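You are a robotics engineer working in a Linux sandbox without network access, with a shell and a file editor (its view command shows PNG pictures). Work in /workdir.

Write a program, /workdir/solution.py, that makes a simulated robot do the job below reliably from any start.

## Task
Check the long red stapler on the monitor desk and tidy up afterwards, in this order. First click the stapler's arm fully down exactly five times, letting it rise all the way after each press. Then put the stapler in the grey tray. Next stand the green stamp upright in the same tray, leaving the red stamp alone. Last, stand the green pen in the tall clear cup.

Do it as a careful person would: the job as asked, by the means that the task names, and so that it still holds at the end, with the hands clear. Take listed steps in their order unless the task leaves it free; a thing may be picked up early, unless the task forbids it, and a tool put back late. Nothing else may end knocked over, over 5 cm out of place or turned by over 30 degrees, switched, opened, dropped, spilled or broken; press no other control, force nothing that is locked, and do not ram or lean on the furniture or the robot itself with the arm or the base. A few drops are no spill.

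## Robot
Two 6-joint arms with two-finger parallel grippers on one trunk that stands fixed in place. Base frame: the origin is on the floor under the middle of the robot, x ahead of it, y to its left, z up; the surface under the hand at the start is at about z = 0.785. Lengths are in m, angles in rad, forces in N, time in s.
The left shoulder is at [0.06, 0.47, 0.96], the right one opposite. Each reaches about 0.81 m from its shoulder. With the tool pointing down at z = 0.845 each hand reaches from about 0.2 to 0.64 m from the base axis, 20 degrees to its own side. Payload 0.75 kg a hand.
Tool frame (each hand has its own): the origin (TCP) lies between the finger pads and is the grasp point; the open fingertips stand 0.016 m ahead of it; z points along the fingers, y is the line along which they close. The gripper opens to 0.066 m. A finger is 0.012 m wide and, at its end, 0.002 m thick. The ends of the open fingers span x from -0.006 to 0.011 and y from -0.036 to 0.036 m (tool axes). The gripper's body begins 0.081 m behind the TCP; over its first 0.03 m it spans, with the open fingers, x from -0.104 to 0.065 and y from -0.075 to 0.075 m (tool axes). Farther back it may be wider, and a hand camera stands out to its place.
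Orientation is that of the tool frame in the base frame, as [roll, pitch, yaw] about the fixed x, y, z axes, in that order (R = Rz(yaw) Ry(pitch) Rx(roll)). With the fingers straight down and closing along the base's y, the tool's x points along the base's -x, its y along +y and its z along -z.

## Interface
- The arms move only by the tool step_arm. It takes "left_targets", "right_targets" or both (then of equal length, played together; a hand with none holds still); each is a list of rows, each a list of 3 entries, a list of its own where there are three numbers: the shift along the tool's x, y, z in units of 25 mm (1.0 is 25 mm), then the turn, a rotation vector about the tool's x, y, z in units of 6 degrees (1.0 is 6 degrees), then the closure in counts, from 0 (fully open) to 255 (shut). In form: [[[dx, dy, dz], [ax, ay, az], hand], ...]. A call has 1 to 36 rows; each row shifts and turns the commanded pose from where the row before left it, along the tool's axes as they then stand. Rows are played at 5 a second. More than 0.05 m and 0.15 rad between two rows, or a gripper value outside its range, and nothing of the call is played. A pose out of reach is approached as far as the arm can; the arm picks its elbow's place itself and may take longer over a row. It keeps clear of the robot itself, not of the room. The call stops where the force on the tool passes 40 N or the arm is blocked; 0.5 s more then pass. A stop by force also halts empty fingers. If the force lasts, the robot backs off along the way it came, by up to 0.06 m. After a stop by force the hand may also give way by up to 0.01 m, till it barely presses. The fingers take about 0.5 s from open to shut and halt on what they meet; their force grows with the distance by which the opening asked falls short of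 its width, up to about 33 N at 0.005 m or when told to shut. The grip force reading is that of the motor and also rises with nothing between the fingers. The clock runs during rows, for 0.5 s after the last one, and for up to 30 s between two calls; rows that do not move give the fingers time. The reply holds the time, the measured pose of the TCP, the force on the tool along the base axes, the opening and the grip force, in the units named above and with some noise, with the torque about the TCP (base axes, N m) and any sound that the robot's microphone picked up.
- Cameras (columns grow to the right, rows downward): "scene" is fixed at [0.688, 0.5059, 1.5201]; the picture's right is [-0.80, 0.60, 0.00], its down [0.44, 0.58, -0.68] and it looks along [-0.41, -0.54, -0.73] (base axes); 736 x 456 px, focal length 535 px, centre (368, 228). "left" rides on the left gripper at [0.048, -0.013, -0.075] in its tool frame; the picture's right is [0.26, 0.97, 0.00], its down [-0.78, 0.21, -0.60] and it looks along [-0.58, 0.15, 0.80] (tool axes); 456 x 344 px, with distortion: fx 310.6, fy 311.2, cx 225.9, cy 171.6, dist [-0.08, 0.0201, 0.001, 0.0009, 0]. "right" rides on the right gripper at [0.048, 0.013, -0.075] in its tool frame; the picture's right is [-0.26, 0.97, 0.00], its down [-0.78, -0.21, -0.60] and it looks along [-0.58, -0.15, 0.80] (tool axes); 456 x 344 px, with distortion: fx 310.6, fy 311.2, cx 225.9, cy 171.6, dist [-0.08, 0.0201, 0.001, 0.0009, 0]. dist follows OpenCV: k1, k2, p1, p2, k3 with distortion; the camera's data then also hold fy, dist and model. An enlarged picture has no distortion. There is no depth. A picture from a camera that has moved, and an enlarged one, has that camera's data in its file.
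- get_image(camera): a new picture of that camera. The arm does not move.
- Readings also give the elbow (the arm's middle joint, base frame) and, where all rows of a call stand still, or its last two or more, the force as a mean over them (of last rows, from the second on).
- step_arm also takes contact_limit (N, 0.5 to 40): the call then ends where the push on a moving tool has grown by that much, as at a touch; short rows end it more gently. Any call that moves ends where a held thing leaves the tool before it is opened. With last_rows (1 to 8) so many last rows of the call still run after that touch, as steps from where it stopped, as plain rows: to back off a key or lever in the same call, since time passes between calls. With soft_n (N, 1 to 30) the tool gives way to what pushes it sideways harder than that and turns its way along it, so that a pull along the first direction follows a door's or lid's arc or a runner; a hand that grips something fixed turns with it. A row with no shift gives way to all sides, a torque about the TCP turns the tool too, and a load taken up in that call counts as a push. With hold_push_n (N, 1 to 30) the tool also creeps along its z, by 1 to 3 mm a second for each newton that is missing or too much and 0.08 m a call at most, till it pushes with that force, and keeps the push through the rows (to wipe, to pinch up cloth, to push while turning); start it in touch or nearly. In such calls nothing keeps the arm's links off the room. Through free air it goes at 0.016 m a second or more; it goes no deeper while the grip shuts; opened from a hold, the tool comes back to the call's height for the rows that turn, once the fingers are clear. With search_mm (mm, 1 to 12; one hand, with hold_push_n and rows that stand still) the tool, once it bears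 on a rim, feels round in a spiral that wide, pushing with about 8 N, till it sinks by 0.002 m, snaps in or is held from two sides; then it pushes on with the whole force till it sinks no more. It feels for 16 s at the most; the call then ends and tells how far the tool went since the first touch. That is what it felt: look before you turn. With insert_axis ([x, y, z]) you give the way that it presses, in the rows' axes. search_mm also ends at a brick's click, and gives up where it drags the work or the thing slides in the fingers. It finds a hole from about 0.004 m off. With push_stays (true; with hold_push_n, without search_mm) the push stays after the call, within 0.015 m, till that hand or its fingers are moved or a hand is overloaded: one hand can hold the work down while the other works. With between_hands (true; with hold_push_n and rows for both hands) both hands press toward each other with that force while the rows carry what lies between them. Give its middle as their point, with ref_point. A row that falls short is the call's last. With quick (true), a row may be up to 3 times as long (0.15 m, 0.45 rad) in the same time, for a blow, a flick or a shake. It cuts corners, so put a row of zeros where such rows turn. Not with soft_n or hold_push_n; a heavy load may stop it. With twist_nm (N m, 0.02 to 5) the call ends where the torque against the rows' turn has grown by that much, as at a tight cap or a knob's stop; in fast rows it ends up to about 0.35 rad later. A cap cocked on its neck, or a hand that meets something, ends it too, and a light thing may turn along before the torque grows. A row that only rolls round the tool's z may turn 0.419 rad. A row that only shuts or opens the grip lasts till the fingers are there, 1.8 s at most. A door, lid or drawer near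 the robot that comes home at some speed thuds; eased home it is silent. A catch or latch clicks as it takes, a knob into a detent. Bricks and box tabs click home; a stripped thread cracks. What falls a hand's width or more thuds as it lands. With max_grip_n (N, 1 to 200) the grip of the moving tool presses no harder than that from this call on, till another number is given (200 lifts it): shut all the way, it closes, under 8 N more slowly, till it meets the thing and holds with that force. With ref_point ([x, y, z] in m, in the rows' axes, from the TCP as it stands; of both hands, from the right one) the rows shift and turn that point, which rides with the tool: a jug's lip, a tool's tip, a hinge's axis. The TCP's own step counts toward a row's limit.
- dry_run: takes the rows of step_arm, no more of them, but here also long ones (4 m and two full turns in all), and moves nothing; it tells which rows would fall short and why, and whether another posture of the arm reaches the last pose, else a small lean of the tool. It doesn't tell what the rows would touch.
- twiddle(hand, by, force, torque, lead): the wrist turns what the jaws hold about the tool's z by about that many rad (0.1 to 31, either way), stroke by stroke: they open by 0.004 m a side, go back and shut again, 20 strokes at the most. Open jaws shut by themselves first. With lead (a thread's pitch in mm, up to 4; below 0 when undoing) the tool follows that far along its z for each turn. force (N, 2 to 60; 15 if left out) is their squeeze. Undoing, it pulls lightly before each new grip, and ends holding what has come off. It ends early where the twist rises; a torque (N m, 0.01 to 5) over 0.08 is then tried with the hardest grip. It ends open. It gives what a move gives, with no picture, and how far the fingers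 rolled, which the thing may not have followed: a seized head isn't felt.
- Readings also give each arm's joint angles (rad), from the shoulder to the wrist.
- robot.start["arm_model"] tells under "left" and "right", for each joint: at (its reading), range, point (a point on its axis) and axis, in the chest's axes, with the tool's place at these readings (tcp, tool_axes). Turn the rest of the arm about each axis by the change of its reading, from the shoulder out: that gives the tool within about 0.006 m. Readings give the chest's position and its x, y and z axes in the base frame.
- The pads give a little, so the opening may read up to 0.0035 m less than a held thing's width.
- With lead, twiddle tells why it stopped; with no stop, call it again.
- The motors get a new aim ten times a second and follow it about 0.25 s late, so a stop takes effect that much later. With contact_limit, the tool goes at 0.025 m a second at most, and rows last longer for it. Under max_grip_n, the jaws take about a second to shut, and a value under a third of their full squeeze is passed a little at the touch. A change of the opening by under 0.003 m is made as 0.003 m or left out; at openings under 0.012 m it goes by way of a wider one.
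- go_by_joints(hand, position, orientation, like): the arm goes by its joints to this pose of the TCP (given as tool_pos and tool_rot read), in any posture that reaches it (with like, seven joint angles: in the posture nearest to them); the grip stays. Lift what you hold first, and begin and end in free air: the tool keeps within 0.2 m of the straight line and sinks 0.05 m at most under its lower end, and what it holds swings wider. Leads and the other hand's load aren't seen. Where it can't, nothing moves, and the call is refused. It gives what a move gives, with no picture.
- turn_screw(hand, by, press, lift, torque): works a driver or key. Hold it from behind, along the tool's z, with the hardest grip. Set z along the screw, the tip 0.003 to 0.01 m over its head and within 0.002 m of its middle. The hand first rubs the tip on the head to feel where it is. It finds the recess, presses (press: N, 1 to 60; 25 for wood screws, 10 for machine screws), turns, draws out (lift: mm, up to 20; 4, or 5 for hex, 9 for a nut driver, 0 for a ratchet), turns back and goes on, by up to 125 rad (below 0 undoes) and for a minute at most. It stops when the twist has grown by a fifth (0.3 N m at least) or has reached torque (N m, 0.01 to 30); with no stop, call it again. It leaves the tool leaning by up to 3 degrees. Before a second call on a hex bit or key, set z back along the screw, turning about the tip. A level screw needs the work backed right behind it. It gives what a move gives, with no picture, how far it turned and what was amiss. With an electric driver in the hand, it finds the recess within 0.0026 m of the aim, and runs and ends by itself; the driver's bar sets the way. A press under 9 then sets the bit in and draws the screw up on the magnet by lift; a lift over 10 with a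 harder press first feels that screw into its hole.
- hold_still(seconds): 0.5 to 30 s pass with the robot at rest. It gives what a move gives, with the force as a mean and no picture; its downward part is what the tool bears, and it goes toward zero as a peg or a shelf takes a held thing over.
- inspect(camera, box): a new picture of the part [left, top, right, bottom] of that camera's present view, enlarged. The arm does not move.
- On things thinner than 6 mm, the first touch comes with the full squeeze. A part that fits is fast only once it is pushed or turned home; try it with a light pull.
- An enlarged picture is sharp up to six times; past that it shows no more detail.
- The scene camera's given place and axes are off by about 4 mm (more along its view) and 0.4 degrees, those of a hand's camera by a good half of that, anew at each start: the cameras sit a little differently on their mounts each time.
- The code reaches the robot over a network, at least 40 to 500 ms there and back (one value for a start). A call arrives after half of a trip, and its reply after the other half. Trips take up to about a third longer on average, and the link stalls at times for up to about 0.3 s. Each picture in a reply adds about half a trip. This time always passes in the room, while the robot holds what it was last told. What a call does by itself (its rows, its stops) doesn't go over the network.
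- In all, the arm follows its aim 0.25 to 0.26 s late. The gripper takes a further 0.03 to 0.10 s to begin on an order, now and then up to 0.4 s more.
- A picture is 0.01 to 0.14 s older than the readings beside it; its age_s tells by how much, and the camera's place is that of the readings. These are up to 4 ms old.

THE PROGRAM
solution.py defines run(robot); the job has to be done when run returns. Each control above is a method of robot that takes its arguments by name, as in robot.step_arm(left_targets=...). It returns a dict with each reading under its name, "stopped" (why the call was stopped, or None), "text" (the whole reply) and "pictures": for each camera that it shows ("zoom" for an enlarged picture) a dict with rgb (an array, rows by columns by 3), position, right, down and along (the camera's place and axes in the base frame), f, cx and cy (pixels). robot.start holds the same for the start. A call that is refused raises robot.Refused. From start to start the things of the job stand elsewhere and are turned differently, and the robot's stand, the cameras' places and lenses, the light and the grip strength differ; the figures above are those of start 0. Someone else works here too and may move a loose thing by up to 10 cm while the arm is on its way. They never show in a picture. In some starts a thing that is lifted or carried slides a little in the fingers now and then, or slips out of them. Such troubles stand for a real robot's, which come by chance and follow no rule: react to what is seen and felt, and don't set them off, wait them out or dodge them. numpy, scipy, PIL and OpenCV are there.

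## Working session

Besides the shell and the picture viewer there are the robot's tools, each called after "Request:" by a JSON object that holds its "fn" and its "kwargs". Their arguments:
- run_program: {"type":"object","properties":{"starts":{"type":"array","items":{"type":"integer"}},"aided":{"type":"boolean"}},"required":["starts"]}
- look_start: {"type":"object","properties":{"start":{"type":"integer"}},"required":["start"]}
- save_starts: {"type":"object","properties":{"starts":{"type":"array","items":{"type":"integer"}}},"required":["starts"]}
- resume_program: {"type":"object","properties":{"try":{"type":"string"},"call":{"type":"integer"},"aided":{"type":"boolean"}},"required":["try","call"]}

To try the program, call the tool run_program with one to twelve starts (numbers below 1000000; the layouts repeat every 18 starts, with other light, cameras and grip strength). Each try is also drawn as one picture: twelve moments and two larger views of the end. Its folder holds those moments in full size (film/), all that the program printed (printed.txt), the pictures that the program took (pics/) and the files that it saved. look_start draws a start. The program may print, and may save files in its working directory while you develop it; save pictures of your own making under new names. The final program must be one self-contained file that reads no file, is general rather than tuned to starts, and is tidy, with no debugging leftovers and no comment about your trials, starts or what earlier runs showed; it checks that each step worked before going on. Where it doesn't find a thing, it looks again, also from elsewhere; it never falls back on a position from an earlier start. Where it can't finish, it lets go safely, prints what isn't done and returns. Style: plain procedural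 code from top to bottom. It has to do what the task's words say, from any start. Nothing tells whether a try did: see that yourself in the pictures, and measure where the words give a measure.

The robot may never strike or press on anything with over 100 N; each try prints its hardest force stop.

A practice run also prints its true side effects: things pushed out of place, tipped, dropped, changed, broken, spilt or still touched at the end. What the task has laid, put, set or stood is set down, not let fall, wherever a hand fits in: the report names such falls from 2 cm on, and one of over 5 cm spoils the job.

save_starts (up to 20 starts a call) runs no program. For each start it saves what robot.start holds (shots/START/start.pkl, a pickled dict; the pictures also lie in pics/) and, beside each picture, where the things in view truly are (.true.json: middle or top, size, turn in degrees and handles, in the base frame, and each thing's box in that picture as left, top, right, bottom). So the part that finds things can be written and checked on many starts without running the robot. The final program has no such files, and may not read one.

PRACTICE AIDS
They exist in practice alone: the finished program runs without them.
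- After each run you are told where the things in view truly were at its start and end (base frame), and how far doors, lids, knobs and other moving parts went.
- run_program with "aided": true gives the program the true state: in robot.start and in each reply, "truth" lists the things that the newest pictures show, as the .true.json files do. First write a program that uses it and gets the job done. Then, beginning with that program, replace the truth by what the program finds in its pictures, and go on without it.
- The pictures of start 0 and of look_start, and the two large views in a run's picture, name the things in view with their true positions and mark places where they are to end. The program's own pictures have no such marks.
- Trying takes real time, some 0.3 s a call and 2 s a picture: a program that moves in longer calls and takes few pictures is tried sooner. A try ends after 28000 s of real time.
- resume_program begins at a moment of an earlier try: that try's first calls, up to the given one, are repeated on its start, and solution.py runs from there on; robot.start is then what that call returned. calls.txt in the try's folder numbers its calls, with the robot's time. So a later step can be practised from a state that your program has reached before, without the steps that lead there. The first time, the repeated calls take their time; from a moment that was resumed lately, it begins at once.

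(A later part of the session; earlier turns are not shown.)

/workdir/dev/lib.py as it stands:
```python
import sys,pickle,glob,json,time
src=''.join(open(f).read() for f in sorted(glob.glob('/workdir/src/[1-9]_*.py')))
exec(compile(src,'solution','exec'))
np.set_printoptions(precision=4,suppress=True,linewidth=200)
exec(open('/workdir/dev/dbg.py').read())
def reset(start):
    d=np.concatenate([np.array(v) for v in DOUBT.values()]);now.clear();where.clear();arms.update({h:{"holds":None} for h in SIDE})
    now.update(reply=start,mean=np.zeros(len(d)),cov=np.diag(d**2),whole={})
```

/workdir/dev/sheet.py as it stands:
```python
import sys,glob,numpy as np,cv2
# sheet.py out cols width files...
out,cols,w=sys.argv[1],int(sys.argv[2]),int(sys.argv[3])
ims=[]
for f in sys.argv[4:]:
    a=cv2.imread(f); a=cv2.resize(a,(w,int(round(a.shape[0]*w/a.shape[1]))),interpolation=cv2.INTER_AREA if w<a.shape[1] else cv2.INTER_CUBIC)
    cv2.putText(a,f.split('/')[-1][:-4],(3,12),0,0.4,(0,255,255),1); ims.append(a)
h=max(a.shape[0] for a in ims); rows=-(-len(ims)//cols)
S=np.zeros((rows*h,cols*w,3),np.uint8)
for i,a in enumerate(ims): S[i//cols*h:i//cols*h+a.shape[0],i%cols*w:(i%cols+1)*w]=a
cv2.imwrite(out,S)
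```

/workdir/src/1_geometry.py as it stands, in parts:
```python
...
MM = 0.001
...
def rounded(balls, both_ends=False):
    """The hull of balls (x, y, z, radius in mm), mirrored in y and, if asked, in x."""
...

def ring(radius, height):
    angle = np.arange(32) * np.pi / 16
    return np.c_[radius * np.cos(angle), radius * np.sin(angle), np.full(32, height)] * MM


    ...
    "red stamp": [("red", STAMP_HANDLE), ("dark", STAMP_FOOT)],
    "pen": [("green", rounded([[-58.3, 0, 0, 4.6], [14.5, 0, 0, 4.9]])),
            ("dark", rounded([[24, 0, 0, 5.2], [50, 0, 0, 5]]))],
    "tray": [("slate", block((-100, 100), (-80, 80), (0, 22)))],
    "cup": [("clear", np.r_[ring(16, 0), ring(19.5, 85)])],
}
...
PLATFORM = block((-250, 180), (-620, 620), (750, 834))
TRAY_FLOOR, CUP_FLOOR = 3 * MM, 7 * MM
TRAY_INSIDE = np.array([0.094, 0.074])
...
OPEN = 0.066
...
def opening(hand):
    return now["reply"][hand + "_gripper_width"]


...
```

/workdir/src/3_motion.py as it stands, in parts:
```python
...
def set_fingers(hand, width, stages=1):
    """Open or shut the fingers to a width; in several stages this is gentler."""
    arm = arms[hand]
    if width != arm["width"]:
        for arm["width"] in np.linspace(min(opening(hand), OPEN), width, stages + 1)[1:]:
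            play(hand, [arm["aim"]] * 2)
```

```bash
cd /workdir; cat runs/006_start3/log.txt | cut -c1-220 | head -300
```

```text
   0.0 c0 == survey
   0.0 c4  see v001 scene f1782 sta+97/100
   0.0 c4  search scene stapler False True [274.9 -28.7 785. ]
   0.0 c5  see v002 scene f2450 gre+100/100
   0.0 c5  search scene green stamp False True [509.8 -32.3 785. ]
   0.0 c6  see v003 scene f946 sta+92/78 gre+100/100 tra+98/100
   0.0 c6  search scene tray False True [ 409.  -215.6  785. ]
   0.0 c7  see v004 scene f2396 sta+100/61 pen+77/100
   0.0 c7  search scene pen False True [275.5 158.1 790. ]
   0.0 c8  see v005 scene f2829 red+100/100
   0.0 c8  search scene red stamp False True [477.4 236.9 785. ]
   0.0 c9  see v006 scene f2629 sta+97/47 gre+94/28 pen+73/64 cup+70/94
   0.0 c9  search scene cup False True [392.5  57.9 785. ]
  14.6 c10  travel l [ 225.5  253.9 1117.8] miss [ 1.7 -2.2 -2.9] 1.0deg q [-0.9 -0.5  1.9 -0.   1.4  0. ] w66.0
  18.7 c11  travel r [ 225.5 -253.9 1117.8] miss [ 0.7  2.1 -3.6] 0.7deg q [ 0.9 -0.5  1.9 -0.   1.4  0. ] w66.0
  20.5 c12  travel l [ 235.3  265.5 1114.1] miss [ 0.4 -1.8 -1.6] 0.7deg q [-0.9 -0.5  1.9  0.   1.4  0. ] w66.0
  20.5 c13  see v007 left f292 sta+100/73 gre+100/100 tra+100/27 red+100/100 cup+88/100
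  25.2 c14  travel l [ 372.5  218.4 1056.5] miss [0.5 1.  1.6] 0.5deg q [-0.7 -0.1  1.7  0.   1.2  1.1] w66.0
  25.2 c15  see v008 left f292 sta+94/48 gre+100/100 tra+100/100 pen+79/53 cup+92/100
  32.6 c16  travel l [ 260.9  122.7 1056.5] miss [-1.8  0.3  2.3] 0.6deg q [-1.  -0.1  1.7 -0.   1.2 -1.1] w66.0
  32.6 c17  see v009 left f292 sta+100/34 gre+100/59 tra?100/11 pen+92/56 red+100/50 cup+100/100
  37.3 c18  travel l [ 235.3  265.5 1114.1] miss [ 0.5 -1.  -0.6] 0.4deg q [-0.8 -0.5  1.9 -0.   1.4  0. ] w66.0
  37.3 c19  see v010 left f292 sta+100/83 gre+100/100 tra+100/42 pen+94/27 red+100/100 cup+94/100
  39.5 c20  travel r [ 235.3 -265.5 1114.1] miss [ 1.4  0.6 -0.2] 0.4deg q [ 0.9 -0.5  1.9  0.   1.4 -0. ] w66.0
  39.5 c21  see v011 right f292 sta+100/91 gre+100/100 tra+96/81 red+100/100 cup+91/100
  44.4 c22  travel r [ 260.9 -122.7 1056.5] miss [-1.7 -1.   1.5] 0.4deg q [ 1.  -0.   1.7  0.   1.2  1.1] w66.0
  44.4 c23  see v012 right f292 sta+100/38 gre+100/100 tra+100/77 red?100/16 cup+91/69
  51.9 c24  travel r [ 372.5 -218.4 1056.5] miss [ 1.4 -2.   5.7] 0.9deg q [ 0.7 -0.   1.7 -0.   1.2 -1.1] w66.0
  51.9 c25  see v013 right f292 sta+100/36 gre+100/100 tra+100/41 pen+85/75 red+100/100 cup+97/100
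  56.5 c26  travel r [ 235.3 -265.5 1114.1] miss [-0.3  1.5 -3.2] 0.8deg q [ 0.9 -0.5  1.9 -0.   1.4  0. ] w66.0
  56.5 c27  see v014 right f292 sta+100/83 gre+100/100 tra+98/80 red+100/62 cup+90/66
  56.5 c27 == click_stapler
  56.5 c27 == find stapler
  56.5 c28  see v015 scene f1812 sta+100/100 gre+100/36 tra+100/25 pen+69/100 cup+82/94
  56.5 c28  look stapler True moved [ 0.2 -0.  -0. ] [-0. -0.  0.] at [276.3 -14.8 785. ] err [0.2 0. ]
  56.5 c29  see v016 scene f473 sta+95/100 gre+100/100 tra+97/100 pen+94/100 red+100/100 cup+83/100
  60.5 c30  travel l [ 166.8  221.1 1116.1] miss [-0.4 -1.7 -0.6] 0.5deg q [-1.2 -0.5  1.9  0.   1.4  0. ] w66.0
  65.4 c31  travel r [237.4 -23.1 909.5] miss [-0.9  0.2 -0.2] 0.7deg q [ 1.2  0.5  1.4 -0.   1.3 -0.1] w66.0
  65.4 c32  see v017 right f292 sta+100/70 tra?100/3 pen+75/100 red+100/27 cup?100/14
  65.4 c33  see v018 scene f1803 sta+100/100 gre+100/36 tra+94/27 pen+72/100 cup+83/94
  65.4 c33  look stapler True moved [ 0.2  0.2 -0. ] [-0.  0.  0.] at [276.2 -14.6 785. ] err [0.5 0.1]
  73.0 c37  reach r [237.6 -22.9 871.5] miss [0.4 0.7 0.3] 0.5deg F [ -5.1 -10.4  -4. ] w0.0
  73.0 c38  see v019 left f688 sta+100/91 gre+100/28 tra?100/9 cup+87/61
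  73.0 c38  look stapler True moved [-0.1 -0.  -0. ] [0. 0. 0.] at [276.  -14.7 785. ] err [0.4 0.2]
  73.0 c38 press right touch z 859.5
  75.2 c39    z 862.0 [237.8 -22.3] aim-read -6.0 [2.8 4.4 5.6]
  75.2 c39  reach r [237.4 -23.  859.5] miss [-0.3 -0.6 -2.5] 0.4deg F [2.8 4.4 5.6] w0.0
  77.3 c40    z 844.1 [234.2 -22.7] aim-read -11.2 [-0.2  1.1 13.8]
  77.3 c40  reach r [233.6 -24.1 838.7] miss [-0.6 -1.3 -5.4] 0.5deg F [-0.2  1.1 13.8] w0.0
  78.6 c41    z 844.0 [234.3 -22.5] aim-read -15.1 [ 1.1  0.5 19.1]
  78.6 c41 click 1
  82.7 c43  reach r [237.4 -23.  871.5] miss [-0.2  1.2  1.4] 0.6deg F [ 2.1  5.6 -5.4] w0.0
  82.7 c44  see v020 left f685 sta+100/89 gre+100/28 tra?100/9 cup+88/64
  82.7 c44  look stapler True moved [ 0.1  0.  -0. ] [ 0.  0. -0.] at [276.1 -14.6 785. ] err [0.5 0.2]
  82.7 c44 press right touch z 859.5
  84.9 c45    z 861.6 [238.2 -22.5] aim-read -5.6 [0.2 0.6 4.7]
  84.9 c45  reach r [237.5 -22.9 859.5] miss [-0.7 -0.5 -2.1] 0.1deg F [0.2 0.6 4.7] w0.0
  87.0 c46    z 844.1 [234.2 -22.7] aim-read -10.9 [ 1.1 -0.3 12.7]
  87.0 c46  reach r [233.7 -24.1 838.7] miss [-0.6 -1.3 -5.4] 0.5deg F [ 1.1 -0.3 12.7] w0.0
  88.4 c47    z 844.1 [234.3 -22.5] aim-read -14.8 [ 2.4  6.6 19.7]
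  88.4 c47 click 2
  90.7 c48  reach r [237.5 -22.9 871.5] miss [-0.7  0.3  0.6] 0.4deg F [-1.4 -1.5 -8.5] w0.0
  90.7 c49  see v021 left f685 sta+100/92 gre+100/28 tra?100/9 cup+90/61
  90.7 c49  look stapler True moved [ 0.1  0.1 -0. ] [ 0.  0. -0.] at [276.2 -14.5 785. ] err [ 0.6 -0.6]
  90.7 c49 press right touch z 859.5
  92.9 c50    z 860.0 [237.4 -22.7] aim-read -4.0 [-2.2 -6.   3.1]
  92.9 c50  reach r [237.6 -22.8 859.5] miss [ 0.2 -0.1 -0.5] 0.3deg F [-2.2 -6.   3.1] w0.0
  95.0 c51    z 844.1 [234.  -22.1] aim-read -9.2 [ 1.9  4.5 11.5]
  95.0 c51  reach r [233.8 -23.9 838.7] miss [-0.2 -1.8 -5.3] 0.7deg F [ 1.9  4.5 11.5] w0.0
  96.4 c52    z 844.0 [234.1 -21.8] aim-read -13.1 [ 2.1  3.8 17.4]
  96.4 c52 click 3
  98.7 c53  reach r [237.6 -22.8 871.5] miss [ 0.3 -0.4 -0.3] 0.2deg F [ 1.6  3.4 -7.7] w0.0
  98.7 c54  see v022 left f685 sta+100/91 gre+100/28 tra?100/8 cup+90/61
  98.7 c54  look stapler True moved [ 0.2  0.2 -0. ] [ 0.  0. -0.] at [276.4 -14.3 785. ] err [ 0.8 -0.4]
  98.7 c54 press right touch z 859.5
 100.9 c55    z 861.2 [238.7 -22.4] aim-read -5.2 [ 0.  -0.1  4.2]
 100.9 c55  reach r [237.8 -22.6 859.5] miss [-0.9 -0.2 -1.7] 0.1deg F [ 0.  -0.1  4.2] w0.0
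 103.0 c56    z 844.1 [235.1 -22.4] aim-read -10.5 [ 1.6  6.9 14. ]
 103.0 c56  reach r [234.  -23.7 838.7] miss [-1.2 -1.4 -5.4] 0.7deg F [ 1.6  6.9 14. ] w0.0
 104.3 c57    z 844.1 [235.1 -22.2] aim-read -14.5 [ 2.1  6.2 20.6]
 104.3 c57 click 4
 106.7 c58  reach r [237.8 -22.6 871.5] miss [-0.1  0.7  0.7] 0.2deg F [-1.5 -1.4 -8.2] w0.0
 106.7 c59  see v023 left f685 sta+100/91 gre+100/28 tra?100/8 cup+90/61
 106.7 c59  look stapler True moved [ 0.2  0.3 -0. ] [ 0.  0. -0.] at [276.6 -14.  785. ] err [-0.1 -0.1]
 106.7 c59 press right touch z 859.5
 108.9 c60    z 862.1 [238.4 -21.6] aim-read -6.0 [0.8 2.7 4.9]
 108.9 c60  reach r [238.  -22.3 859.5] miss [-0.5 -0.7 -2.6] 0.4deg F [0.8 2.7 4.9] w0.0
 111.0 c61    z 844.0 [234.5 -22.4] aim-read -11.2 [ 1.1  4.6 15.1]
 111.0 c61  reach r [234.1 -23.4 838.7] miss [-0.3 -1.1 -5.3] 0.6deg F [ 1.1  4.6 15.1] w0.0
 112.4 c62    z 843.9 [234.5 -22.2] aim-read -15.1 [ 2.3  5.8 19.6]
 112.4 c62 click 5
 114.7 c63  reach r [238.  -22.3 871.5] miss [ 0.1 -0.1  0.3] 0.4deg F [-1.8 -1.1 -9.3] w0.0
 114.7 c64  see v024 left f685 sta+100/91 gre+100/28 tra?100/9 cup+88/64
 114.7 c64  look stapler True moved [ 0.2  0.3 -0. ] [ 0.  0. -0.] at [276.7 -13.8 785. ] err [ 0.  -0.8]
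 117.1 c65  reach r [238.1 -22.  909.5] miss [-0.4 -0.4 -3.1] 0.1deg F [ 0.5 -2.3 -7.3] w0.0
 121.5 c66  travel r [ 172.4 -226.4 1112.8] miss [ 3.1  2.5 -6. ] 1.5deg q [ 1.2 -0.5  1.9 -0.   1.4  0. ] w0.0
 123.9 c67 == tidy stapler
 123.9 c67 == find tray
 123.9 c68  see v025 scene f963 sta+100/75 gre+100/100 tra+95/100 cup+87/84
 123.9 c68  look tray True moved [-0.2 -0.  -0. ] [-0. -0. -0.] at [ 411.2 -204.6  784.8] err [ 0.5 -0.6]
 123.9 c68 == find stapler
 123.9 c69  see v026 scene f1812 sta+100/100 gre+100/36 tra+100/25 pen+73/100 cup+77/94
 123.9 c69  look stapler True moved [ 0.1  0.2 -0. ] [-0.   0.  -0.1] at [276.7 -13.2 785. ] err [ 0.1 -0.3]
 123.9 c70  see v027 scene f473 sta+94/100 gre+100/100 tra+98/100 pen+95/100 red+100/100 cup+84/100
 123.9 c70 == pick_up stapler
 123.9 c70 PLAN stapler right tilt 0 turn 180 [ 0.  0. 44.] 
 123.9 c70  travel l [ 167.3  221.4 1115.9] miss [ 0.3  1.  -1.1] 0.8deg q [-1.2 -0.5  1.9  0.   1.4  0. ] w66.0
 131.4 c71  travel r [276.6 -13.2 879. ] miss [-2.7  2.7 -0.9] 0.2deg q [ 1.1  0.6  1.3 -0.   1.3  0.8] w66.0
 131.4 c72  see v028 right f292 sta+100/56 gre+100/53 tra?100/8 cup+86/78
 131.4 c73  see v029 scene f1812 sta+100/84 gre+100/36 tra+100/25 pen+70/84 cup+75/94
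 131.4 c73  look stapler True moved [ 0.2  0.1 -0. ] [-0.  0. -0.] at [276.7 -13.1 785. ] err [ 0.1 -0. ]
 138.7 c77  reach r [276.8 -13.1 851. ] miss [0.9 0.9 3.3] 0.5deg F [ 7.3 17.  -0.5] w66.0
 138.7 c78  see v030 right f292 sta+100/58 tra?100/3 cup+100/52
 138.7 c78  look stapler True moved [-0.  -0.1  0. ] [-0. -0. -0.] at [276.7 -13.2 785. ] err [0.1 0. ]
 145.1 c82  reach r [276.7 -13.2 829. ] miss [ 1.6  0.1 -0.1] 0.3deg F [-3.7 -7.1 -5.5] w66.0
 149.0 c85  fingers r 0 ->32.8 24.1
 153.1 c87  reach r [276.5 -12.8 854.6] miss [-0.7 -0.1  0.1] 0.2deg F [ 2.2  7.3 -8.9] w32.8
 153.1 c87 == set_down stapler
 153.1 c88  see v031 right f292 sta+96/41 tra?100/6
 153.1 c89  see v032 scene f1785 sta+92/62 gre+94/28 tra?100/16 pen+78/64 cup+78/94
 153.1 c89  look stapler True moved [0.8 0.2 0.3] [-0.3 -0.2  0.1] at [278.  -12.9 810.2] err held
 153.1 c89 == find tray
 153.1 c90  see v033 scene f963 sta+86/44 gre+100/100 tra+94/100 cup+87/84
 153.1 c90  look tray True moved [-0.1  0.1 -0. ] [-0. -0. -0.] at [ 411.  -204.7  784.8] err [ 0.6 -0.5]
 156.8 c91  travel l [ 197.7  224.4 1134.3] miss [ 1.5 -0.3 -0.8] 0.1deg q [-1.  -0.6  2.  -0.   1.2  0. ] w66.0
 163.8 c93  travel r [ 419.7 -171.7  867.2] miss [-1.1 -0.1 -0.8] 0.3deg q [0.7 0.5 1.5 0.  1.1 1. ] w32.8
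 163.8 c94  see v034 scene f961 sta+100/42 gre+100/100 tra+94/80 cup+87/84
 163.8 c94  look tray True moved [ 0.1  0.4 -0. ] [-0. -0. -0.] at [ 411.1 -204.3  784.8] err [ 0.5 -0.4]
 163.8 c95  see v035 right f292 sta+96/42 tra?100/12
 163.8 c96  see v036 scene f1444 sta+100/42 gre+100/100 tra+89/58 cup+98/66
 163.8 c97  see v037 left f897 sta+100/67 gre?100/11 tra+100/59 cup?100/11
 163.8 c97  look stapler True moved [-0.7  0.2  0.3] [0.5 0.7 0.1] at [ 421.4 -171.9  823.1] err held
 170.9 c101  reach r [ 420.5 -171.1  867.6] miss [ 0.6 -0.6  0.5] 0.5deg F [  0.5  -0.2 -10.3] w32.8
 174.4 c103  reach r [ 420.5 -171.1  842.6] miss [-0.6 -0.2  0.2] 0.2deg F [-0.1 -0.3  0.8] w32.8
 174.4 c104  see v038 scene f961 sta+100/42 gre+100/100 tra+93/72 cup+87/84
 174.4 c104  look tray True moved [-0.1  0.1 -0. ] [-0. -0. -0.] at [ 411.1 -204.3  784.8] err [ 0.4 -0.3]
 174.4 c105  see v039 right f292 sta+96/42 tra?100/6
 174.4 c106  see v040 scene f1475 sta+100/42 gre+98/100 tra+78/56 cup+100/53
 174.4 c107  see v041 left f907 sta+100/64 gre+100/27 tra+98/75 cup?100/16
 174.4 c107  look stapler True moved [-0.1  0.   0.5] [ 0.2  0.3 -0.1] at [ 421.5 -171.5  798.3] err held
 177.5 c108  reach r [ 420.4 -170.9  841.8] miss [-0.5 -0.   0. ] 0.4deg F [-12.9 -13.1  -2. ] w32.8
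 180.4 c110  reach r [ 420.4 -170.9  831.8] miss [-0.3  0.  -0.5] 0.1deg F [3.  2.9 5.4] w32.8
 185.7 c113  fingers r 0.066 ->65.8 0.1
 189.1 c114  reach r [ 420.5 -170.2  881.8] miss [-0.5 -0.2 -3. ] 0.4deg F [ 2.8  0.2 -7.8] w65.8
 193.7 c115  travel r [ 261.9 -298.6 1109. ] miss [ 1.3  3.7 -3.6] 1.6deg q [ 0.7 -0.5  1.9 -0.   1.5  0. ] w65.8
 193.7 c115 == find tray
 193.7 c116  see v042 scene f963 sta+97/100 gre+100/100 tra+98/95 cup+87/84
 193.7 c116  look tray True moved [-0.  0. -0.] [-0. -0.  0.] at [ 411.1 -204.3  784.8] err [ 0.3 -0.3]
 193.7 c116 == find stapler
 193.7 c117  see v043 scene f1487 sta+97/100 gre+100/100 tra+91/83 cup?100/47
 193.7 c117  look stapler True moved [ 0.3 -0.1  0.2] [-0.1 -0.1 -0. ] at [ 421.4 -172.8  789. ] err [ 0.6 -0.8]
 193.7 c117 == tidy green stamp
 193.7 c117 == find tray
 193.7 c118  see v044 scene f963 sta+97/100 gre+100/100 tra+98/95 cup+87/84
 193.7 c118  look tray True moved [-0.1  0.  -0. ] [-0. -0.  0.] at [ 411.1 -204.3  784.8] err [ 0.2 -0.2]
 193.7 c118 == find green stamp
 193.7 c119  see v045 scene f2451 gre+97/100 tra?60/8 cup?95/31
 193.7 c119  look green stamp True moved [ 0.2  0.  -0. ] [ 0. -0.  0.] at [512.1 -21.  785.1] err [0.3 0. ]
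 193.7 c120  see v046 scene f473 sta+98/100 gre+100/100 tra+98/94 pen+100/100 red+100/100 cup+88/100
 193.7 c120 == pick_up green stamp
 193.7 c120 PLAN green stamp right tilt -30 turn -90 [ 0.  0. 52.] 
 199.7 c121  travel l [ 249.1  264.4 1129.5] miss [-1.   0.8 -0.4] 0.8deg q [-0.8 -0.6  2.  -0.   1.2  0. ] w66.0
 207.6 c122  travel r [486.8 -21.  880.4] miss [ 0.  -5.7 -4.5] 1.0deg q [ 0.9  0.8  0.9 -0.5  1.1 -2. ] w65.8
 207.6 c123  see v047 right f360 gre+100/100 cup?100/20
 207.6 c124  see v048 scene f2451 gre+97/100 tra?20/8 cup?89/14
 207.6 c124  look green stamp True moved [ 0.2  0.1 -0. ] [-0. -0.  0.] at [512.1 -20.9 785. ] err [0.5 0.2]
 215.3 c128  reach r [501.  -20.9 856.1] miss [-0.1  1.2  1.5] 0.4deg F [-12.3 -15.8  -0.2] w65.8
 215.3 c129  see v049 right f295 gre+98/100 cup?73/17
 215.3 c129  look green stamp True moved [ 0.  0. -0.] [-0.  0.  0.] at [512.1 -20.9 785. ] err [0.5 0.2]
 221.9 c133  reach r [512.  -20.9 837. ] miss [0.7 0.6 1.2] 0.3deg F [-7.5 -8.9 -1.3] w65.8
 225.7 c136  fingers r 0 ->47.1 23.5
 230.3 c138  reach r [511.8 -21.1 861.4] miss [-1.7 -3.5 -2.7] 0.9deg F [15.2 19.1 -4.7] w47.1
 230.3 c138 == set_down green stamp
 230.3 c139  see v050 right f292 gre+97/50 cup?88/12
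 230.3 c140  see v051 scene f2396 gre+94/28 tra?100/3
 230.3 c140  look green stamp True moved [ 2.4  0.1 -1.5] [ 0.  -2.8  0.2] at [516.6 -16.7 811.2] err held
 230.3 c140 == find tray
 230.3 c141  see v052 scene f963 sta+95/100 gre?100/23 tra+97/95
 230.3 c141  look tray True moved [-0.  0. -0.] [-0. -0.  0.] at [ 410.7 -204.2  784.8] err [ 0.3 -0.1]
 234.2 c142  travel l [ 175.7  211.6 1138.1] miss [-0.7 -0.8 -0.6] 0.7deg q [-1.1 -0.6  2.   0.   1.1  0. ] w66.0
 250.3 c146  travel r [ 378.5 -241.5  875.6] miss [-1.5 -0.9 -4.1] 0.5deg q [ 0.7  0.5  1.5 -0.2  1.5 -0.5] w47.1
 250.3 c147  see v053 scene f963 sta+95/64 gre?100/11 tra+94/77 cup+87/84
 250.3 c147  look tray True moved [-0.2  0.2 -0. ] [-0. -0. -0.] at [ 410.5 -204.   784.8] err [ 0.2 -0.1]
 250.3 c148  see v054 right f292 sta+100/36 gre+100/52 tra+93/42
 250.3 c149  see v055 scene f2109 sta+95/64 gre+91/34 tra?75/31
 250.3 c150  see v056 left f1426 sta+92/59 gre+100/41 tra?100/17
 250.3 c150  look green stamp True moved [-0.2  0.  -1. ] [-0.4 -0.3 -0.1] at [ 379.5 -244.2  823.5] err held
 258.1 c154  reach r [ 379.2 -241.4  879.1] miss [-1.1 -1.1  0.1] 0.3deg F [-11.2 -10.1   0.2] w47.1
 261.6 c156  reach r [ 379.2 -241.4  854.1] miss [-0.  -0.4 -0.4] 0.1deg F [ 0.  -0.5  4. ] w47.1
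 261.6 c157  see v057 scene f967 sta+100/59 gre?100/9 tra+92/75 cup+85/84
 261.6 c157  look tray True moved [-0.1  0.  -0. ] [-0. -0. -0.] at [ 410.8 -204.   784.8] err [ 0.1 -0. ]
 261.6 c158  see v058 right f292 sta?100/16 gre+97/53 tra+100/39
 261.6 c159  see v059 scene f2178 sta+100/59 gre?81/25 tra?63/30
 261.6 c160  see v060 left f1443 sta+100/59 gre+96/41 tra?100/16
 261.6 c160  look green stamp True moved [-0.1 -0.1  0.1] [-0.  -0.  -0.2] at [ 378.9 -241.6  798.3] err held
 267.4 c163  reach r [ 379.4 -241.2  853.9] miss [ 0.   0.  -0.6] 0.3deg F [-5.8 -5.2 -5.3] w47.1
 273.2 c167  reach r [ 379.4 -241.2  843.9] miss [-0.5  0.2 -0.9] 0.1deg F [-0.2 -0.8 10.1] w47.1
 277.4 c170  fingers r 0.066 ->66.0 0.1
 280.8 c171  reach r [ 384.2 -222.   886.2] miss [-0.  -0.3  0.7] 0.3deg F [-0.9 -2.  -7.9] w66.0
 285.0 c172  travel r [ 268.1 -321.3 1100.5] miss [ 2.9  2.8 -2.3] 1.1deg q [ 0.6 -0.4  1.9  0.   1.6  0. ] w66.0
 285.0 c172 == find tray
 285.0 c173  see v061 scene f967 sta+95/100 gre+100/100 tra+98/95 cup+87/84
 285.0 c173  look tray True moved [ 0. -0. -0.] [-0. -0.  0.] at [ 411.  -204.   784.7] err [ 0.2 -0. ]
 285.0 c173 == find green stamp
 285.0 c174  see v062 scene f2200 sta+98/100 gre+100/100 tra+84/50
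 285.0 c174  look green stamp True moved [ 0.2  0.  -0.1] [0.  0.1 0. ] at [ 380.1 -241.5  789.6] err [1.2 0.4]
 285.0 c174 == tidy pen
 285.0 c174 == find cup
 285.0 c175  see v063 scene f2629 pen+70/67 cup+67/94
 285.0 c175  look cup True moved [ 0.1 -0.1 -0. ] [-0.  0. -0.] at [396.9  66.9 785.4] err [ 0.  -0.1]
 285.0 c175 == find pen
 285.0 c176  see v064 scene f2396 pen?59/100 cup?64/61
 285.0 c176  look pen False moved [ 0. -0. -0.] [-0. -0.  0.] at [276.9 172.3 790. ] err [-3.   1.2]
 285.0 c180  see v065 scene f2400 pen+80/100 cup+66/59
 285.0 c180  search scene pen False True [278.9 172.2 790. ]
 285.0 c181  see v066 scene f2400 pen+77/100 cup+67/61
 285.0 c181  look pen True moved [-0.  0. -0.] [-0. -0. -0.] at [278.9 172.2 790. ] err [-1.   1.2]
 285.0 c182  see v067 scene f473 sta+98/100 gre+100/100 tra+98/94 pen+97/100 red+100/100 cup+88/100
 285.0 c182 == pick_up pen
 285.0 c182 PLAN pen left tilt 10 turn -0 [-30.3  -0.   13.1] 
 294.9 c183  travel r [ 141.2 -205.1 1125.4] miss [0.3 1.3 5.2] 0.7deg q [ 1.3 -0.6  2.  -0.   1.3  0. ] w66.0
 300.9 c185  travel l [239.8 176.7 852.2] miss [-0.3  2.5  0.5] 0.4deg q [-1.1  0.1  2.2  0.2  0.8 -1.1] w27.9
 300.9 c186  see v068 left f292 pen+91/100 red+100/25
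 300.9 c187  see v069 scene f2400 pen+77/100 cup?62/61
 300.9 c187  look pen True moved [ 0.4 -0.   0. ] [-0.  -0.   0.2] at [279.  172.3 790. ] err [-0.8  1.5]
 306.9 c190  reach l [245.  176.  824.7] miss [-0.2  0.7 -0.4] 0.1deg F [-1.2  6.1 -4. ] w27.9
 306.9 c191  see v070 left f292 pen-0/100 red?100/9
 306.9 c192  see v071 scene f2400 pen-0/80 cup+81/66
 306.9 c193  see v072 right f1058 pen-0/92 red?100/2
 306.9 c193  look pen False moved [ 0. -0.  0.] [ 0.  0. -0.] at [279.1 172.2 790. ] err [-25.8  69.5]
 306.9 c193 !! pick_up the pen is not where it was
 306.9 c193 == back_off
 312.8 c195  reach l [236.6 176.2 874.4] miss [ 0.7 -1.3  5.8] 0.9deg F [ 2.2 -0.9 -9.9] w66.0
 317.2 c196  travel l [ 225.5  253.9 1117.8] miss [ 3.2 -3.1 -0.2] 0.7deg q [-0.9 -0.5  1.9 -0.   1.4  0. ] w66.0
 317.2 c196 == tidy pen
 317.2 c196 == find cup
 317.2 c197  see v073 scene f2636 pen-0/66 cup+90/97
 317.2 c197  look cup True moved [ 0.1 -0.   0. ] [-0.  -0.  -0.1] at [397.6  66.4 785.4] err [ 0.7 -0.3]
 317.2 c197 == find pen
 317.2 c198  see v074 scene f2400 pen-0/100 cup+95/67
 317.2 c199  see v075 right f1058 pen-0/100 red?100/5
 317.2 c199  look pen False moved [ 0. -0.  0.] [-0. -0. -0.] at [279.1 172.2 790. ] err [-25.9  69.5]
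 317.2 c203  see v076 scene f2270 pen+86/100 cup+94/97
 317.2 c203  search scene pen False True [305.5 103.9 790. ]
 317.2 c204  see v077 scene f2260 tra?0/2 pen+83/100 cup+95/98
 317.2 c205  see v078 left f689 sta?92/20 tra?100/23 pen+88/53 cup+95/100
 317.2 c205  look pen True moved [ 0.1 -0.   0. ] [0. 0. 0.] at [305.6 103.9 790. ] err [0.9 1.2]
 317.2 c206  see v079 scene f473 sta+100/100 gre+100/100 tra+97/95 pen+88/100 red+100/100 cup+94/100
 317.2 c206 == pick_up pen
 317.2 c206 PLAN pen left tilt 10 turn -0 [-30.3  -0.   13.1] 
 325.4 c207  travel r [ 159.3 -214.4 1120.8] miss [0.4 0.3 1.8] 0.6deg q [ 1.2 -0.5  1.9 -0.   1.3 -0. ] w66.0
 331.3 c209  travel l [267.1 111.5 852.4] miss [-1.3  4.5 -4.4] 0.9deg q [-1.1  0.3  1.9  0.2  0.8 -1. ] w27.9
 331.3 c210  see v080 left f292 pen+96/89 cup?77/47
 331.3 c211  see v081 scene f2260 tra?0/2 pen+83/100 cup+92/100
 331.3 c211  look pen True moved [ 0.1 -0.1  0.1] [ 0.   0.  -0.1] at [305.4 103.8 790.1] err [0.7 1. ]
 338.8 c215  reach l [272.  110.6 824.9] miss [-0.  -0.2  0.5] 0.1deg F [ 3.1 -3.7  0.3] w27.9
 338.8 c216  see v082 left f292 pen+91/100 cup?100/30
 338.8 c216  look pen True moved [ 0. -0.  0.] [ 0.  0. -0.] at [305.5 103.8 790.1] err [0.8 1. ]
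 345.4 c220  reach l [275.8 109.8 803.2] miss [ 0.5 -0.3  0.8] 0.5deg F [ 1.6 -3.  -1.6] w27.9
 349.4 c223  fingers l 0 ->10.8 24.5
 351.7 c224  reach l [274.6 110.6 827.5] miss [ 0.9 -3.1  8.4] 1.1deg F [  1.4  -0.4 -11. ] w10.8
 351.7 c224 == set_down pen
 351.7 c225  see v083 left f292 pen+77/41
 351.7 c226  see v084 scene f2245 pen?61/48 cup+88/100
 351.7 c227  see v085 right f962 pen+70/73 cup+89/100
 351.7 c227  look pen True moved [-1.3  0.3  2.4] [-0.1 -1.  -1.4] at [303.2 107.5 808.8] err held
 351.7 c227 == find cup
 351.7 c228  see v086 scene f2629 pen?61/48 cup+94/100
 351.7 c228  look cup True moved [ 0.3 -0.  -0. ] [-0. -0.  0.] at [398.1  67.2 785.3] err [1.1 0.4]
 355.7 c229  travel r [ 206.2 -229.7 1133.6] miss [ 1.3  1.  -2.5] 0.9deg q [ 1.  -0.6  2.   0.   1.2  0. ] w66.0
 377.4 c233  travel l [387.3  67.7 988.9] miss [-0.5 -1.1  1.7] 0.3deg q [-1.3  0.5  1.8  1.6  1.2  0.9] w8.8
 377.4 c234  see v087 scene f2636 cup+83/100
 377.4 c234  look cup True moved [-0.1 -0.   0. ] [ 0.  -0.  -0.1] at [397.9  67.2 785.3] err [1.1 0.4]
 377.4 c235  see v088 left f292 pen+77/41
 377.4 c236  see v089 scene f1902 pen+66/69 red+100/73 cup+88/53
 377.4 c237  see v090 right f868 pen+69/77 red+100/53 cup?92/39
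 377.4 c237  look pen True moved [ 0.9  0.7 -0.5] [-1.   0.8  0.1] at [401.6  69.1 957.8] err held
 384.9 c241  reach l [385.2  66.3 989. ] miss [-0.6 -0.7  0.2] 0.3deg F [-2.9 11.2  1.1] w8.8
 388.4 c243  reach l [385.2  66.3 964. ] miss [0.  0.5 0.7] 0.2deg F [-0.3 -2.   5. ] w8.8
 388.4 c244  see v091 scene f2636 pen+90/33 cup+93/94
 388.4 c244  look cup True moved [0.1 0.1 0. ] [-0. -0.  0.] at [398.   66.9 785.3] err [0.8 0.3]
 388.4 c245  see v092 left f292 pen?60/39
 388.4 c246  see v093 scene f1942 pen+92/62 red+100/58 cup+98/62
 388.4 c247  see v094 right f871 pen+65/77 red?100/23 cup?97/48
 388.4 c247  look pen True moved [-0.1 -0.4  1.3] [-2.2 -3.   0.3] at [398.   65.7 931.1] err held
 394.3 c250  reach l [384.7  67.3 966.2] miss [ 0.5 -0.8 -0.1] 0.2deg F [ 0.9 -2.   5.7] w8.8
 402.6 c254  reach l [384.7  67.3 896.2] miss [-0.3  0.4 -0.6] 0.3deg F [  6.2 -12.7  -8.7] w8.8
 406.7 c257  fingers l 0.028 ->27.7 0.0
 410.0 c258  reach l [335.5  67.2 906.9] miss [-0.9 -1.2  0.9] 0.4deg F [  4.9 -11.3  -9.1] w27.7
 419.9 c260  travel l [ 236.7  259.1 1122.3] miss [ 3.5 -2.7 -0.8] 0.7deg q [-0.8 -0.6  1.9 -0.   1.3  0. ] w27.7
 421.3 c261 == find cup
 421.3 c262  see v095 scene f2636 pen?61/84 cup+98/94
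 421.3 c262  look cup True moved [ 0.2 -0.1  0. ] [-0. -0. -0.] at [397.9  66.9 785.3] err [0.7 0.2]
 421.3 c262 == find pen
 421.3 c263  see v096 scene f2015 tra?67/5 pen?62/100 red+100/33 cup+95/94
 421.3 c264  see v097 left f753 sta+88/52 tra+97/45 pen+77/100 cup+97/92
 421.3 c264  look pen True moved [-4.3  5.3 -5.9] [ 0.1 -0.1 -0.2] at [389.9  68.4 856.6] err [ 0.6 -0. ]
 421.3 c264 END cpu 37 {'left': array([-1.9,  0.1,  0.3,  5.9, -1.8, -0.5]), 'right': array([-0.6, -0. , -0. ,  2.1, -0.6, -2.2])}
```

```bash
cd /workdir; python3 dev/sheet.py /tmp/a.png 3 620 runs/006_start3/v064.jpg runs/006_start3/v082.jpg runs/006_start3/v083.jpg runs/006_start3/v090.jpg runs/006_start3/v096.jpg runs/006_start3/v097.jpg; cat dev/t15.py; ls runs/006_start3/pics | head; ls runs/006_start3/pics | wc -l
```

```text
from lib import *
ims=[]
for s in [0,1,5,8,14]:
    st,out=pickle.load(open(f'runs/005_start{s}/data.pkl','rb'));reset(st)
    tp=true_poses(st['truth']+sum([o[3] for o in out],[]))
    for n,p in tp.items():believe(n,p,RESTING*[.02,.02,1,1,1,.1])
    for i in [0,1,2,4,5,3]:
        v=view_of('scene',out[i][1]);v['hidden'][:]=0;measure(v)
    eye=camera_pose(v,now['mean']);P=where['pen'];a=P[:3,0];b=np.cross(a,eye[:3,3]-P[:3,3]);b/=length(b)
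    U,V=np.meshgrid(np.arange(-80,80,.125),np.arange(-10,10,.125))
    px=project(v,eye,P[:3,3]+(U.reshape(-1,1)*a+V.reshape(-1,1)*b)*MM)[0].reshape(*U.shape,2)
    im=(255*(sample(v['rgb'],px)/255.)**.7).astype(np.uint8);g=cv2.cvtColor(np.clip(sample(v['maps']['green'],px)*200,0,255).astype(np.uint8),8)
    for x in range(0,1280,80):im[:8,x]=255,0,0;im[-8:,x]=255,0,0
    im[40,::8]=im[120,::8]=255,255,0
    ims+=[im,g[20:140]][:1+(s<2)];print(perr('pen',tp['pen']))
cv2.imwrite('dev/s.png',np.vstack(ims)[:,:,::-1])
000_left.json
000_left.png
000_right.json
000_right.png
000_scene.json
000_scene.png
001_zoom.json
001_zoom.png
002_zoom.json
002_zoom.png
218
```

View /tmp/a.png

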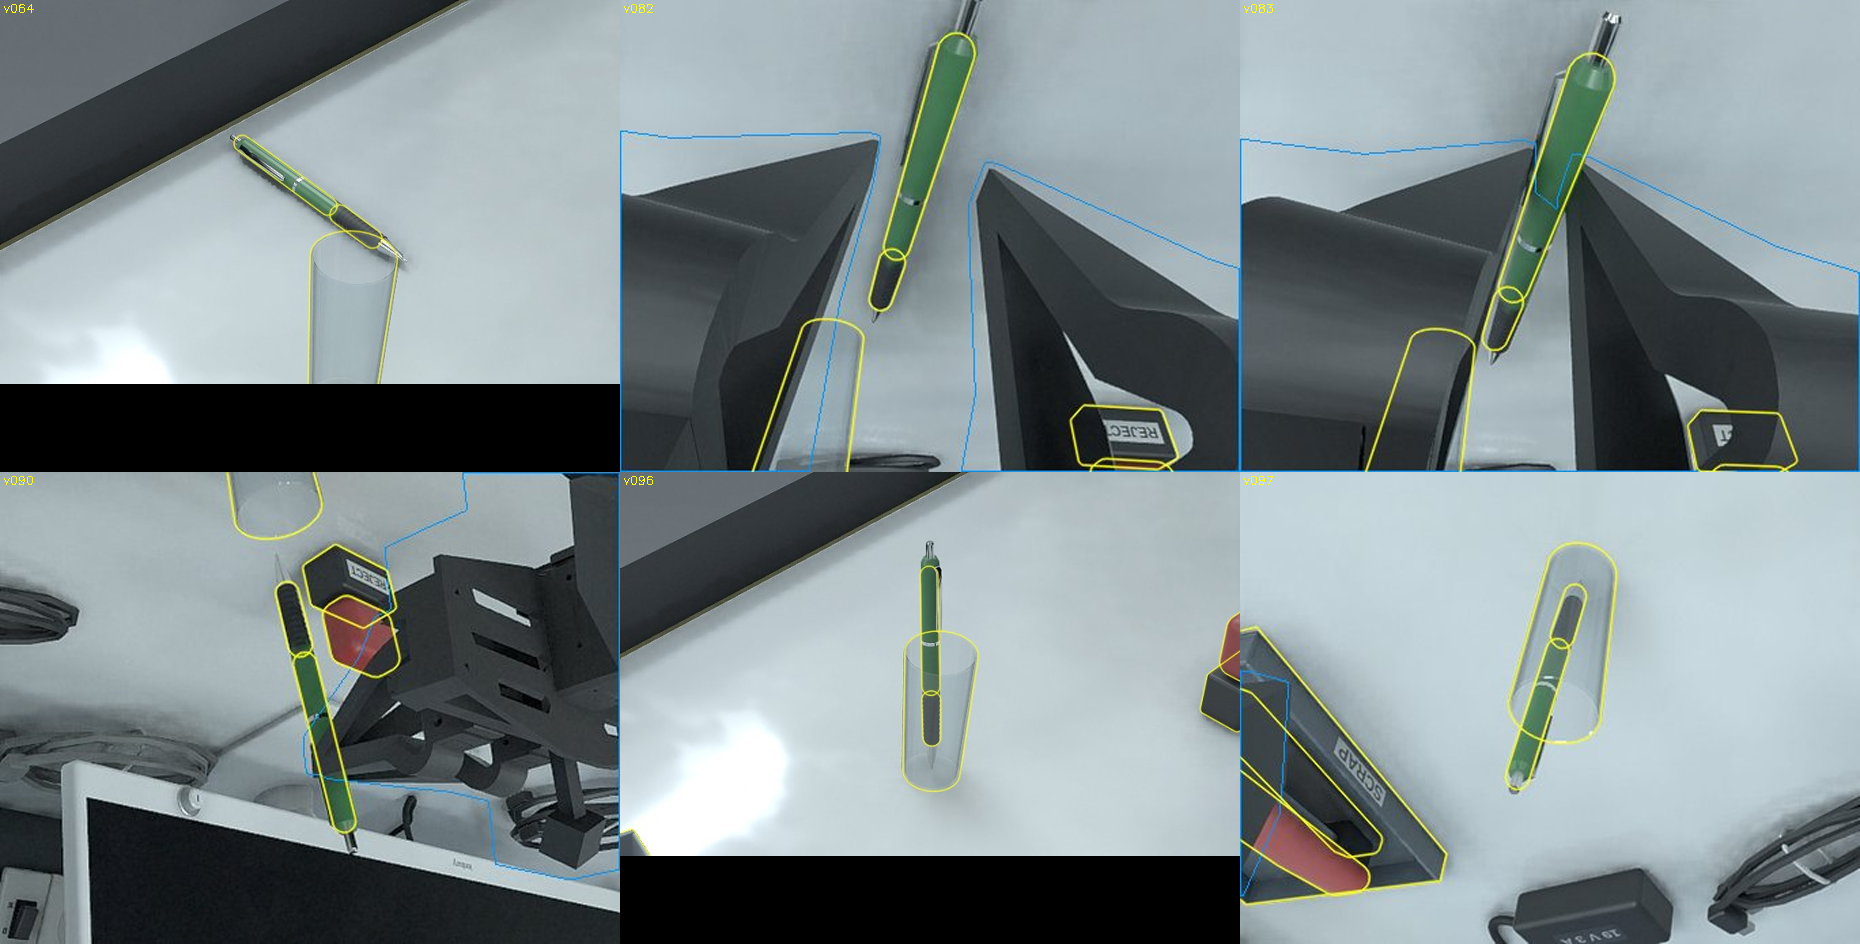

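```bash
cd /workdir; df -h . | tail -1; grep -rh -i "stopp" runs/00[234]*/printed.txt runs/00[234]*/*.txt 2>/dev/null | cut -c1-420 | sort | uniq | head -12; ls runs/004_start2; head -5 runs/006_start3/calls.txt | cut -c1-200
```

```text
/dev/vda        252G  1.7G   80G   3% /
-0.060 t 34.5 p [ 0.4546 -0.0065  0.8337] p-cmd mm [ 9.6 14.5 52.7] dq deg [ 0.15 -4.4  -1.13 -0.16  0.08 -0.08] F [-5.5, -6.74, 36.7] w 0.0 0.1 stopped in row 3 (right hand): the force on the tool passed its limit at 40 N (the readings are from after the stop); the commanded pose is now the measured one ['stops so far: 1, the hardest at 40 N', 'stopped in row 3 (right hand): the force on the tool passed its limit at
cl t 38.0 p [ 0.4511 -0.0181  0.9379] p-cmd mm [  6.1   2.9 156.9] dq deg [ -0.19 -10.53  -9.73   0.35  15.49  -2.88] F [3.4, 4.0, 0.5] w 0.0 0.2 stopped in row 3 (right hand): the force on the tool changed by as much as was asked; the commanded pose now lies on the row's line, as far along as the tool got ['stops so far: 1, the hardest at 40 N', "stopped in row 3 (right hand): the force on the tool changed by as muc
cup dict_keys(['stopped', 'text', '6.71 times; it has an f, cx and cy of its own', 'truth', 'pictures']) {'position': array([ 0.8817, -0.5014,  1.5411]), 'right': array([0.629 , 0.7774, 0.    ]), 'down': array([ 0.5007, -0.4051, -0.765 ]), 'along': array([-0.5948,  0.4812, -0.644 ]), 'f': 4059.1, 'cx': -262.4, 'cy': -147.5, 'age_s': 0.083, 'rgb': (456, 736, 3)}
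dict_keys(['stopped', 'text', 'clock', 'left_tool_pos', 'left_tool_rot', 'left_wrist_force', 'left_torque', 'left_gripper_width', 'left_grasp_force', 'left_joint angles', 'left_elbow', 'right_tool_pos', 'right_tool_rot', 'right_wrist_force', 'right_torque', 'right_gripper_width', 'right_grasp_force', 'right_joint angles', 'right_elbow', 'chest position', 'chest axes', 'truth', 'pictures', 'arm_model'])
hand dict_keys(['stopped', 'text', '2.76 times; it has an f, cx and cy of its own', 'truth', 'pictures']) {'position': array([ 0.8817, -0.5014,  1.5411]), 'right': array([0.629 , 0.7774, 0.    ]), 'down': array([ 0.5007, -0.4051, -0.765 ]), 'along': array([-0.5948,  0.4812, -0.644 ]), 'f': 1672.8, 'cx': 622.3, 'cy': 536.1, 'age_s': 0.093, 'rgb': (456, 736, 3)}
pen dict_keys(['stopped', 'text', '6.81 times; it has an f, cx and cy of its own', 'truth', 'pictures']) {'position': array([ 0.8817, -0.5014,  1.5411]), 'right': array([0.629 , 0.7774, 0.    ]), 'down': array([ 0.5007, -0.4051, -0.765 ]), 'along': array([-0.5948,  0.4812, -0.644 ]), 'f': 4119.7, 'cx': -591.6, 'cy': 129.3, 'age_s': 0.074, 'rgb': (456, 736, 3)}
stamp dict_keys(['stopped', 'text', '6.71 times; it has an f, cx and cy of its own', 'truth', 'pictures']) {'position': array([ 0.8817, -0.5014,  1.5411]), 'right': array([0.629 , 0.7774, 0.    ]), 'down': array([ 0.5007, -0.4051, -0.765 ]), 'along': array([-0.5948,  0.4812, -0.644 ]), 'f': 4059.1, 'cx': -416.6, 'cy': -663.9, 'age_s': 0.098, 'rgb': (456, 736, 3)}
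stapler dict_keys(['stopped', 'text', '4.90 times; it has an f, cx and cy of its own', 'truth', 'pictures']) {'position': array([ 0.8817, -0.5014,  1.5411]), 'right': array([0.629 , 0.7774, 0.    ]), 'down': array([ 0.5007, -0.4051, -0.765 ]), 'along': array([-0.5948,  0.4812, -0.644 ]), 'f': 2967.9, 'cx': 157.2, 'cy': -152.0, 'age_s': 0.099, 'rgb': (456, 736, 3)}
stopped in row 3 (right hand): the force on the tool changed by as much as was asked; the commanded pose now lies on the row's line, as far along as the tool got
{'stopped': None, 'text': 'right hand would fall short: row 1 (row 1: the arm is stretched; short by 0.165 m and 0.0 rad; no clear posture reaches the last pose from here)', 'right hand would fall short': 'row 1 (row 1: the arm is stretched; short by 0.165 m and 0.0 rad; no clear posture reaches the last pose from here)', 'truth': [{'name': 'stapler arm', 'centre': [0.404, -0.024, 0.826], 'handles': [[0.445, -0.021, 
calls.txt
film
film.png
pics
printed.txt
solution.py
1 0.1 s inspect
2 0.6 s inspect
3 0.9 s inspect
4 2.7 s inspect
5 3.8 s inspect
```

```bash
cd /workdir; python3 dev/t13.py 2>&1 | grep -o "pen[: ][^;]* " | cut -c1-60 | tr '\n' ';' | cut -c1-2500
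```

```text
pen True {'seen': 1.0, 'met': 0.81, 'score': ;pen:+80/72 red:+100/100 ;pen:+94/100 ;pen:?84/30 ;pen:?85/31 red:+100/28 ;pen:+92/100 ;pen:+85/41 red:+100/47 ;pen:+94/100 red:+100/100 ;pen:+83/100 red:+100/100 ;pen:?57/22 ;pen:+78/100 red:+100/100 ;pen 1.8 1.0 -0.1|0', 'red stamp 0.7 -0.0 -0.3|-1', 'cup 0.2 ;pen True {'seen': 1.0, 'met': 0.84, 'score': ;pen:+93/47 ;pen:+68/44 ;pen:+100/25 ;pen:+95/100 ;pen 7.3 -0.6 -0.2|1', 'cup 5.3 -0.9 ;pen True {'seen': 1.0, 'met': 0.81, 'score': ;pen:?84/30 red:+100/100 ;pen:+96/44 ;pen:+100/31 ;pen:+94/56 red:+100/52 ;pen 1.8 0.0 0.1|-1', 'red stamp 2.3 -1.2 -0.4|-0', 'cup 1.3 ;pen True {'seen': 1.0, 'met': 0.86, 'score': ;pen:+100/56 red:+100/62 ;pen:?71/11 ;pen:?87/36 ;pen:+86/100 red:+100/100 ;pen 2.0 3.8 -0.1|-0', 'red stamp 1.6 5.3 0.1|0', 'cup 2.4 4.;pen False {'seen': 1.0, 'met': 0.0, 'score': ;pen True {'seen': 1.0, 'met': 0.83, 'score': ;pen:+77/100 red:+83/56 ;pen:+73/100 red:+100/100 ;pen:+87/72 ;pen 2.2 -1.1 -0.2|0', 'red stamp 1.6 -1.3 0.1|-0', 'cup 1.7 ;
```

```bash
cd /workdir; python3 - <<'E'
import re
def sub(f,a,b,n=1):
    s=open(f).read();assert s.count(a)>=1,(f,a);open(f,'w').write(s.replace(a,b) if n==0 else s.replace(a,b,n))
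G,V,M,J=['src/'+x for x in('1_geometry.py','2_vision.py','3_motion.py','4_job.py')]
sub(G,'''def ring(radius, height):
    angle = np.arange(32) * np.pi / 16
    return np.c_[radius * np.cos(angle), radius * np.sin(angle), np.full(32, height)] * MM
''','''def turned(*rings):
    """The hull of rings (height, radius in mm) around the z axis."""
    angles = np.arange(32) * np.pi / 16
    return np.array([(r * np.cos(a), r * np.sin(a), z) for z, r in rings for a in angles]) * MM
''')
sub(G,'''    "pen": [("green", rounded([[-58.3, 0, 0, 4.6], [14.5, 0, 0, 4.9]])),
            ("dark", rounded([[24, 0, 0, 5.2], [50, 0, 0, 5]]))],''','''    "pen": [("green", turned((-62, 3), (-58, 4.8), (19, 4.8))[:, ::-1]),
            ("dark", turned((20, 5), (53, 4.6))[:, ::-1])],''')
sub(G,'np.r_[ring(16, 0), ring(19.5, 85)]','turned((0, 16), (85, 19.5))')
sub(G,'3 * MM, 7 * MM','3 * MM, 4 * MM')
sub(M,'''        for arm["width"] in np.linspace(min(opening(hand), OPEN), width, stages + 1)[1:]:
''','''        for stage in np.linspace(min(opening(hand), OPEN), width, stages + 1)[1:]:
            arm["width"] = stage
''')
E
python3 dev/t13.py 2>&1 | grep -o "pen[: ][^;]* " | cut -c1-42 | tr '\n' ';' | cut -c1-2500; echo; python3 dev/plan.py 1 2>&1 | tail -3
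```

```text
pen True {'seen': 1.0, 'met': 0.81, 'score;pen:+68/73 red:+100/100 ;pen:+69/100 ;pen:+100/30 ;pen:?93/23 red:+100/28 ;pen:+75/100 ;pen:+100/42 red:+100/47 ;pen:+84/100 red:+100/100 ;pen:+73/100 red:+100/100 ;pen:?7/22 ;pen:+73/100 red:+100/100 ;pen 1.8 1.1 -0.1|0', 'red stamp 0.7 -0.0 -;pen True {'seen': 1.0, 'met': 0.78, 'score;pen:+90/48 ;pen:+93/42 ;pen:?92/20 ;pen:+84/100 ;pen 7.3 -0.1 -0.2|1', 'cup 4.8 -0.9 ;pen True {'seen': 1.0, 'met': 0.73, 'score;pen:?88/27 red:+100/100 ;pen:+97/45 ;pen:+100/33 ;pen:+97/58 red:+100/52 ;pen 1.1 0.2 -0.0|-1', 'red stamp 2.1 -1.1 ;pen True {'seen': 1.0, 'met': 0.81, 'score;pen:+100/55 red:+100/62 ;pen:?100/12 ;pen:+95/31 ;pen:+86/100 red:+100/100 ;pen 1.7 3.5 -0.1|-0', 'red stamp 1.8 5.1 0;pen False {'seen': 1.0, 'met': 0.22, 'scor;pen True {'seen': 1.0, 'met': 0.77, 'score;pen:+86/100 red:+81/56 ;pen:+72/100 red:+100/100 ;pen:+92/75 ;pen 2.0 -0.7 -0.2|0', 'red stamp 1.5 -1.2 ;

1 press l tilt 0 [1.2 0.  1.2 0.2] | apler l tilt 10 turn 180 RELAY [ 1.3 -0.2  1.1  1.3] 1s | apler r tilt 0 turn 180  [ 1.  -0.   1.3  1.5] 1s | stamp l tilt 40 turn 90  [ 0.8  0.7  0.9 -1.2] 2s | pen l tilt -10 turn -0  [1.9 0.2 0.9 1.1] 2s | !!! the left arm has no clear way 84 762 19s
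```

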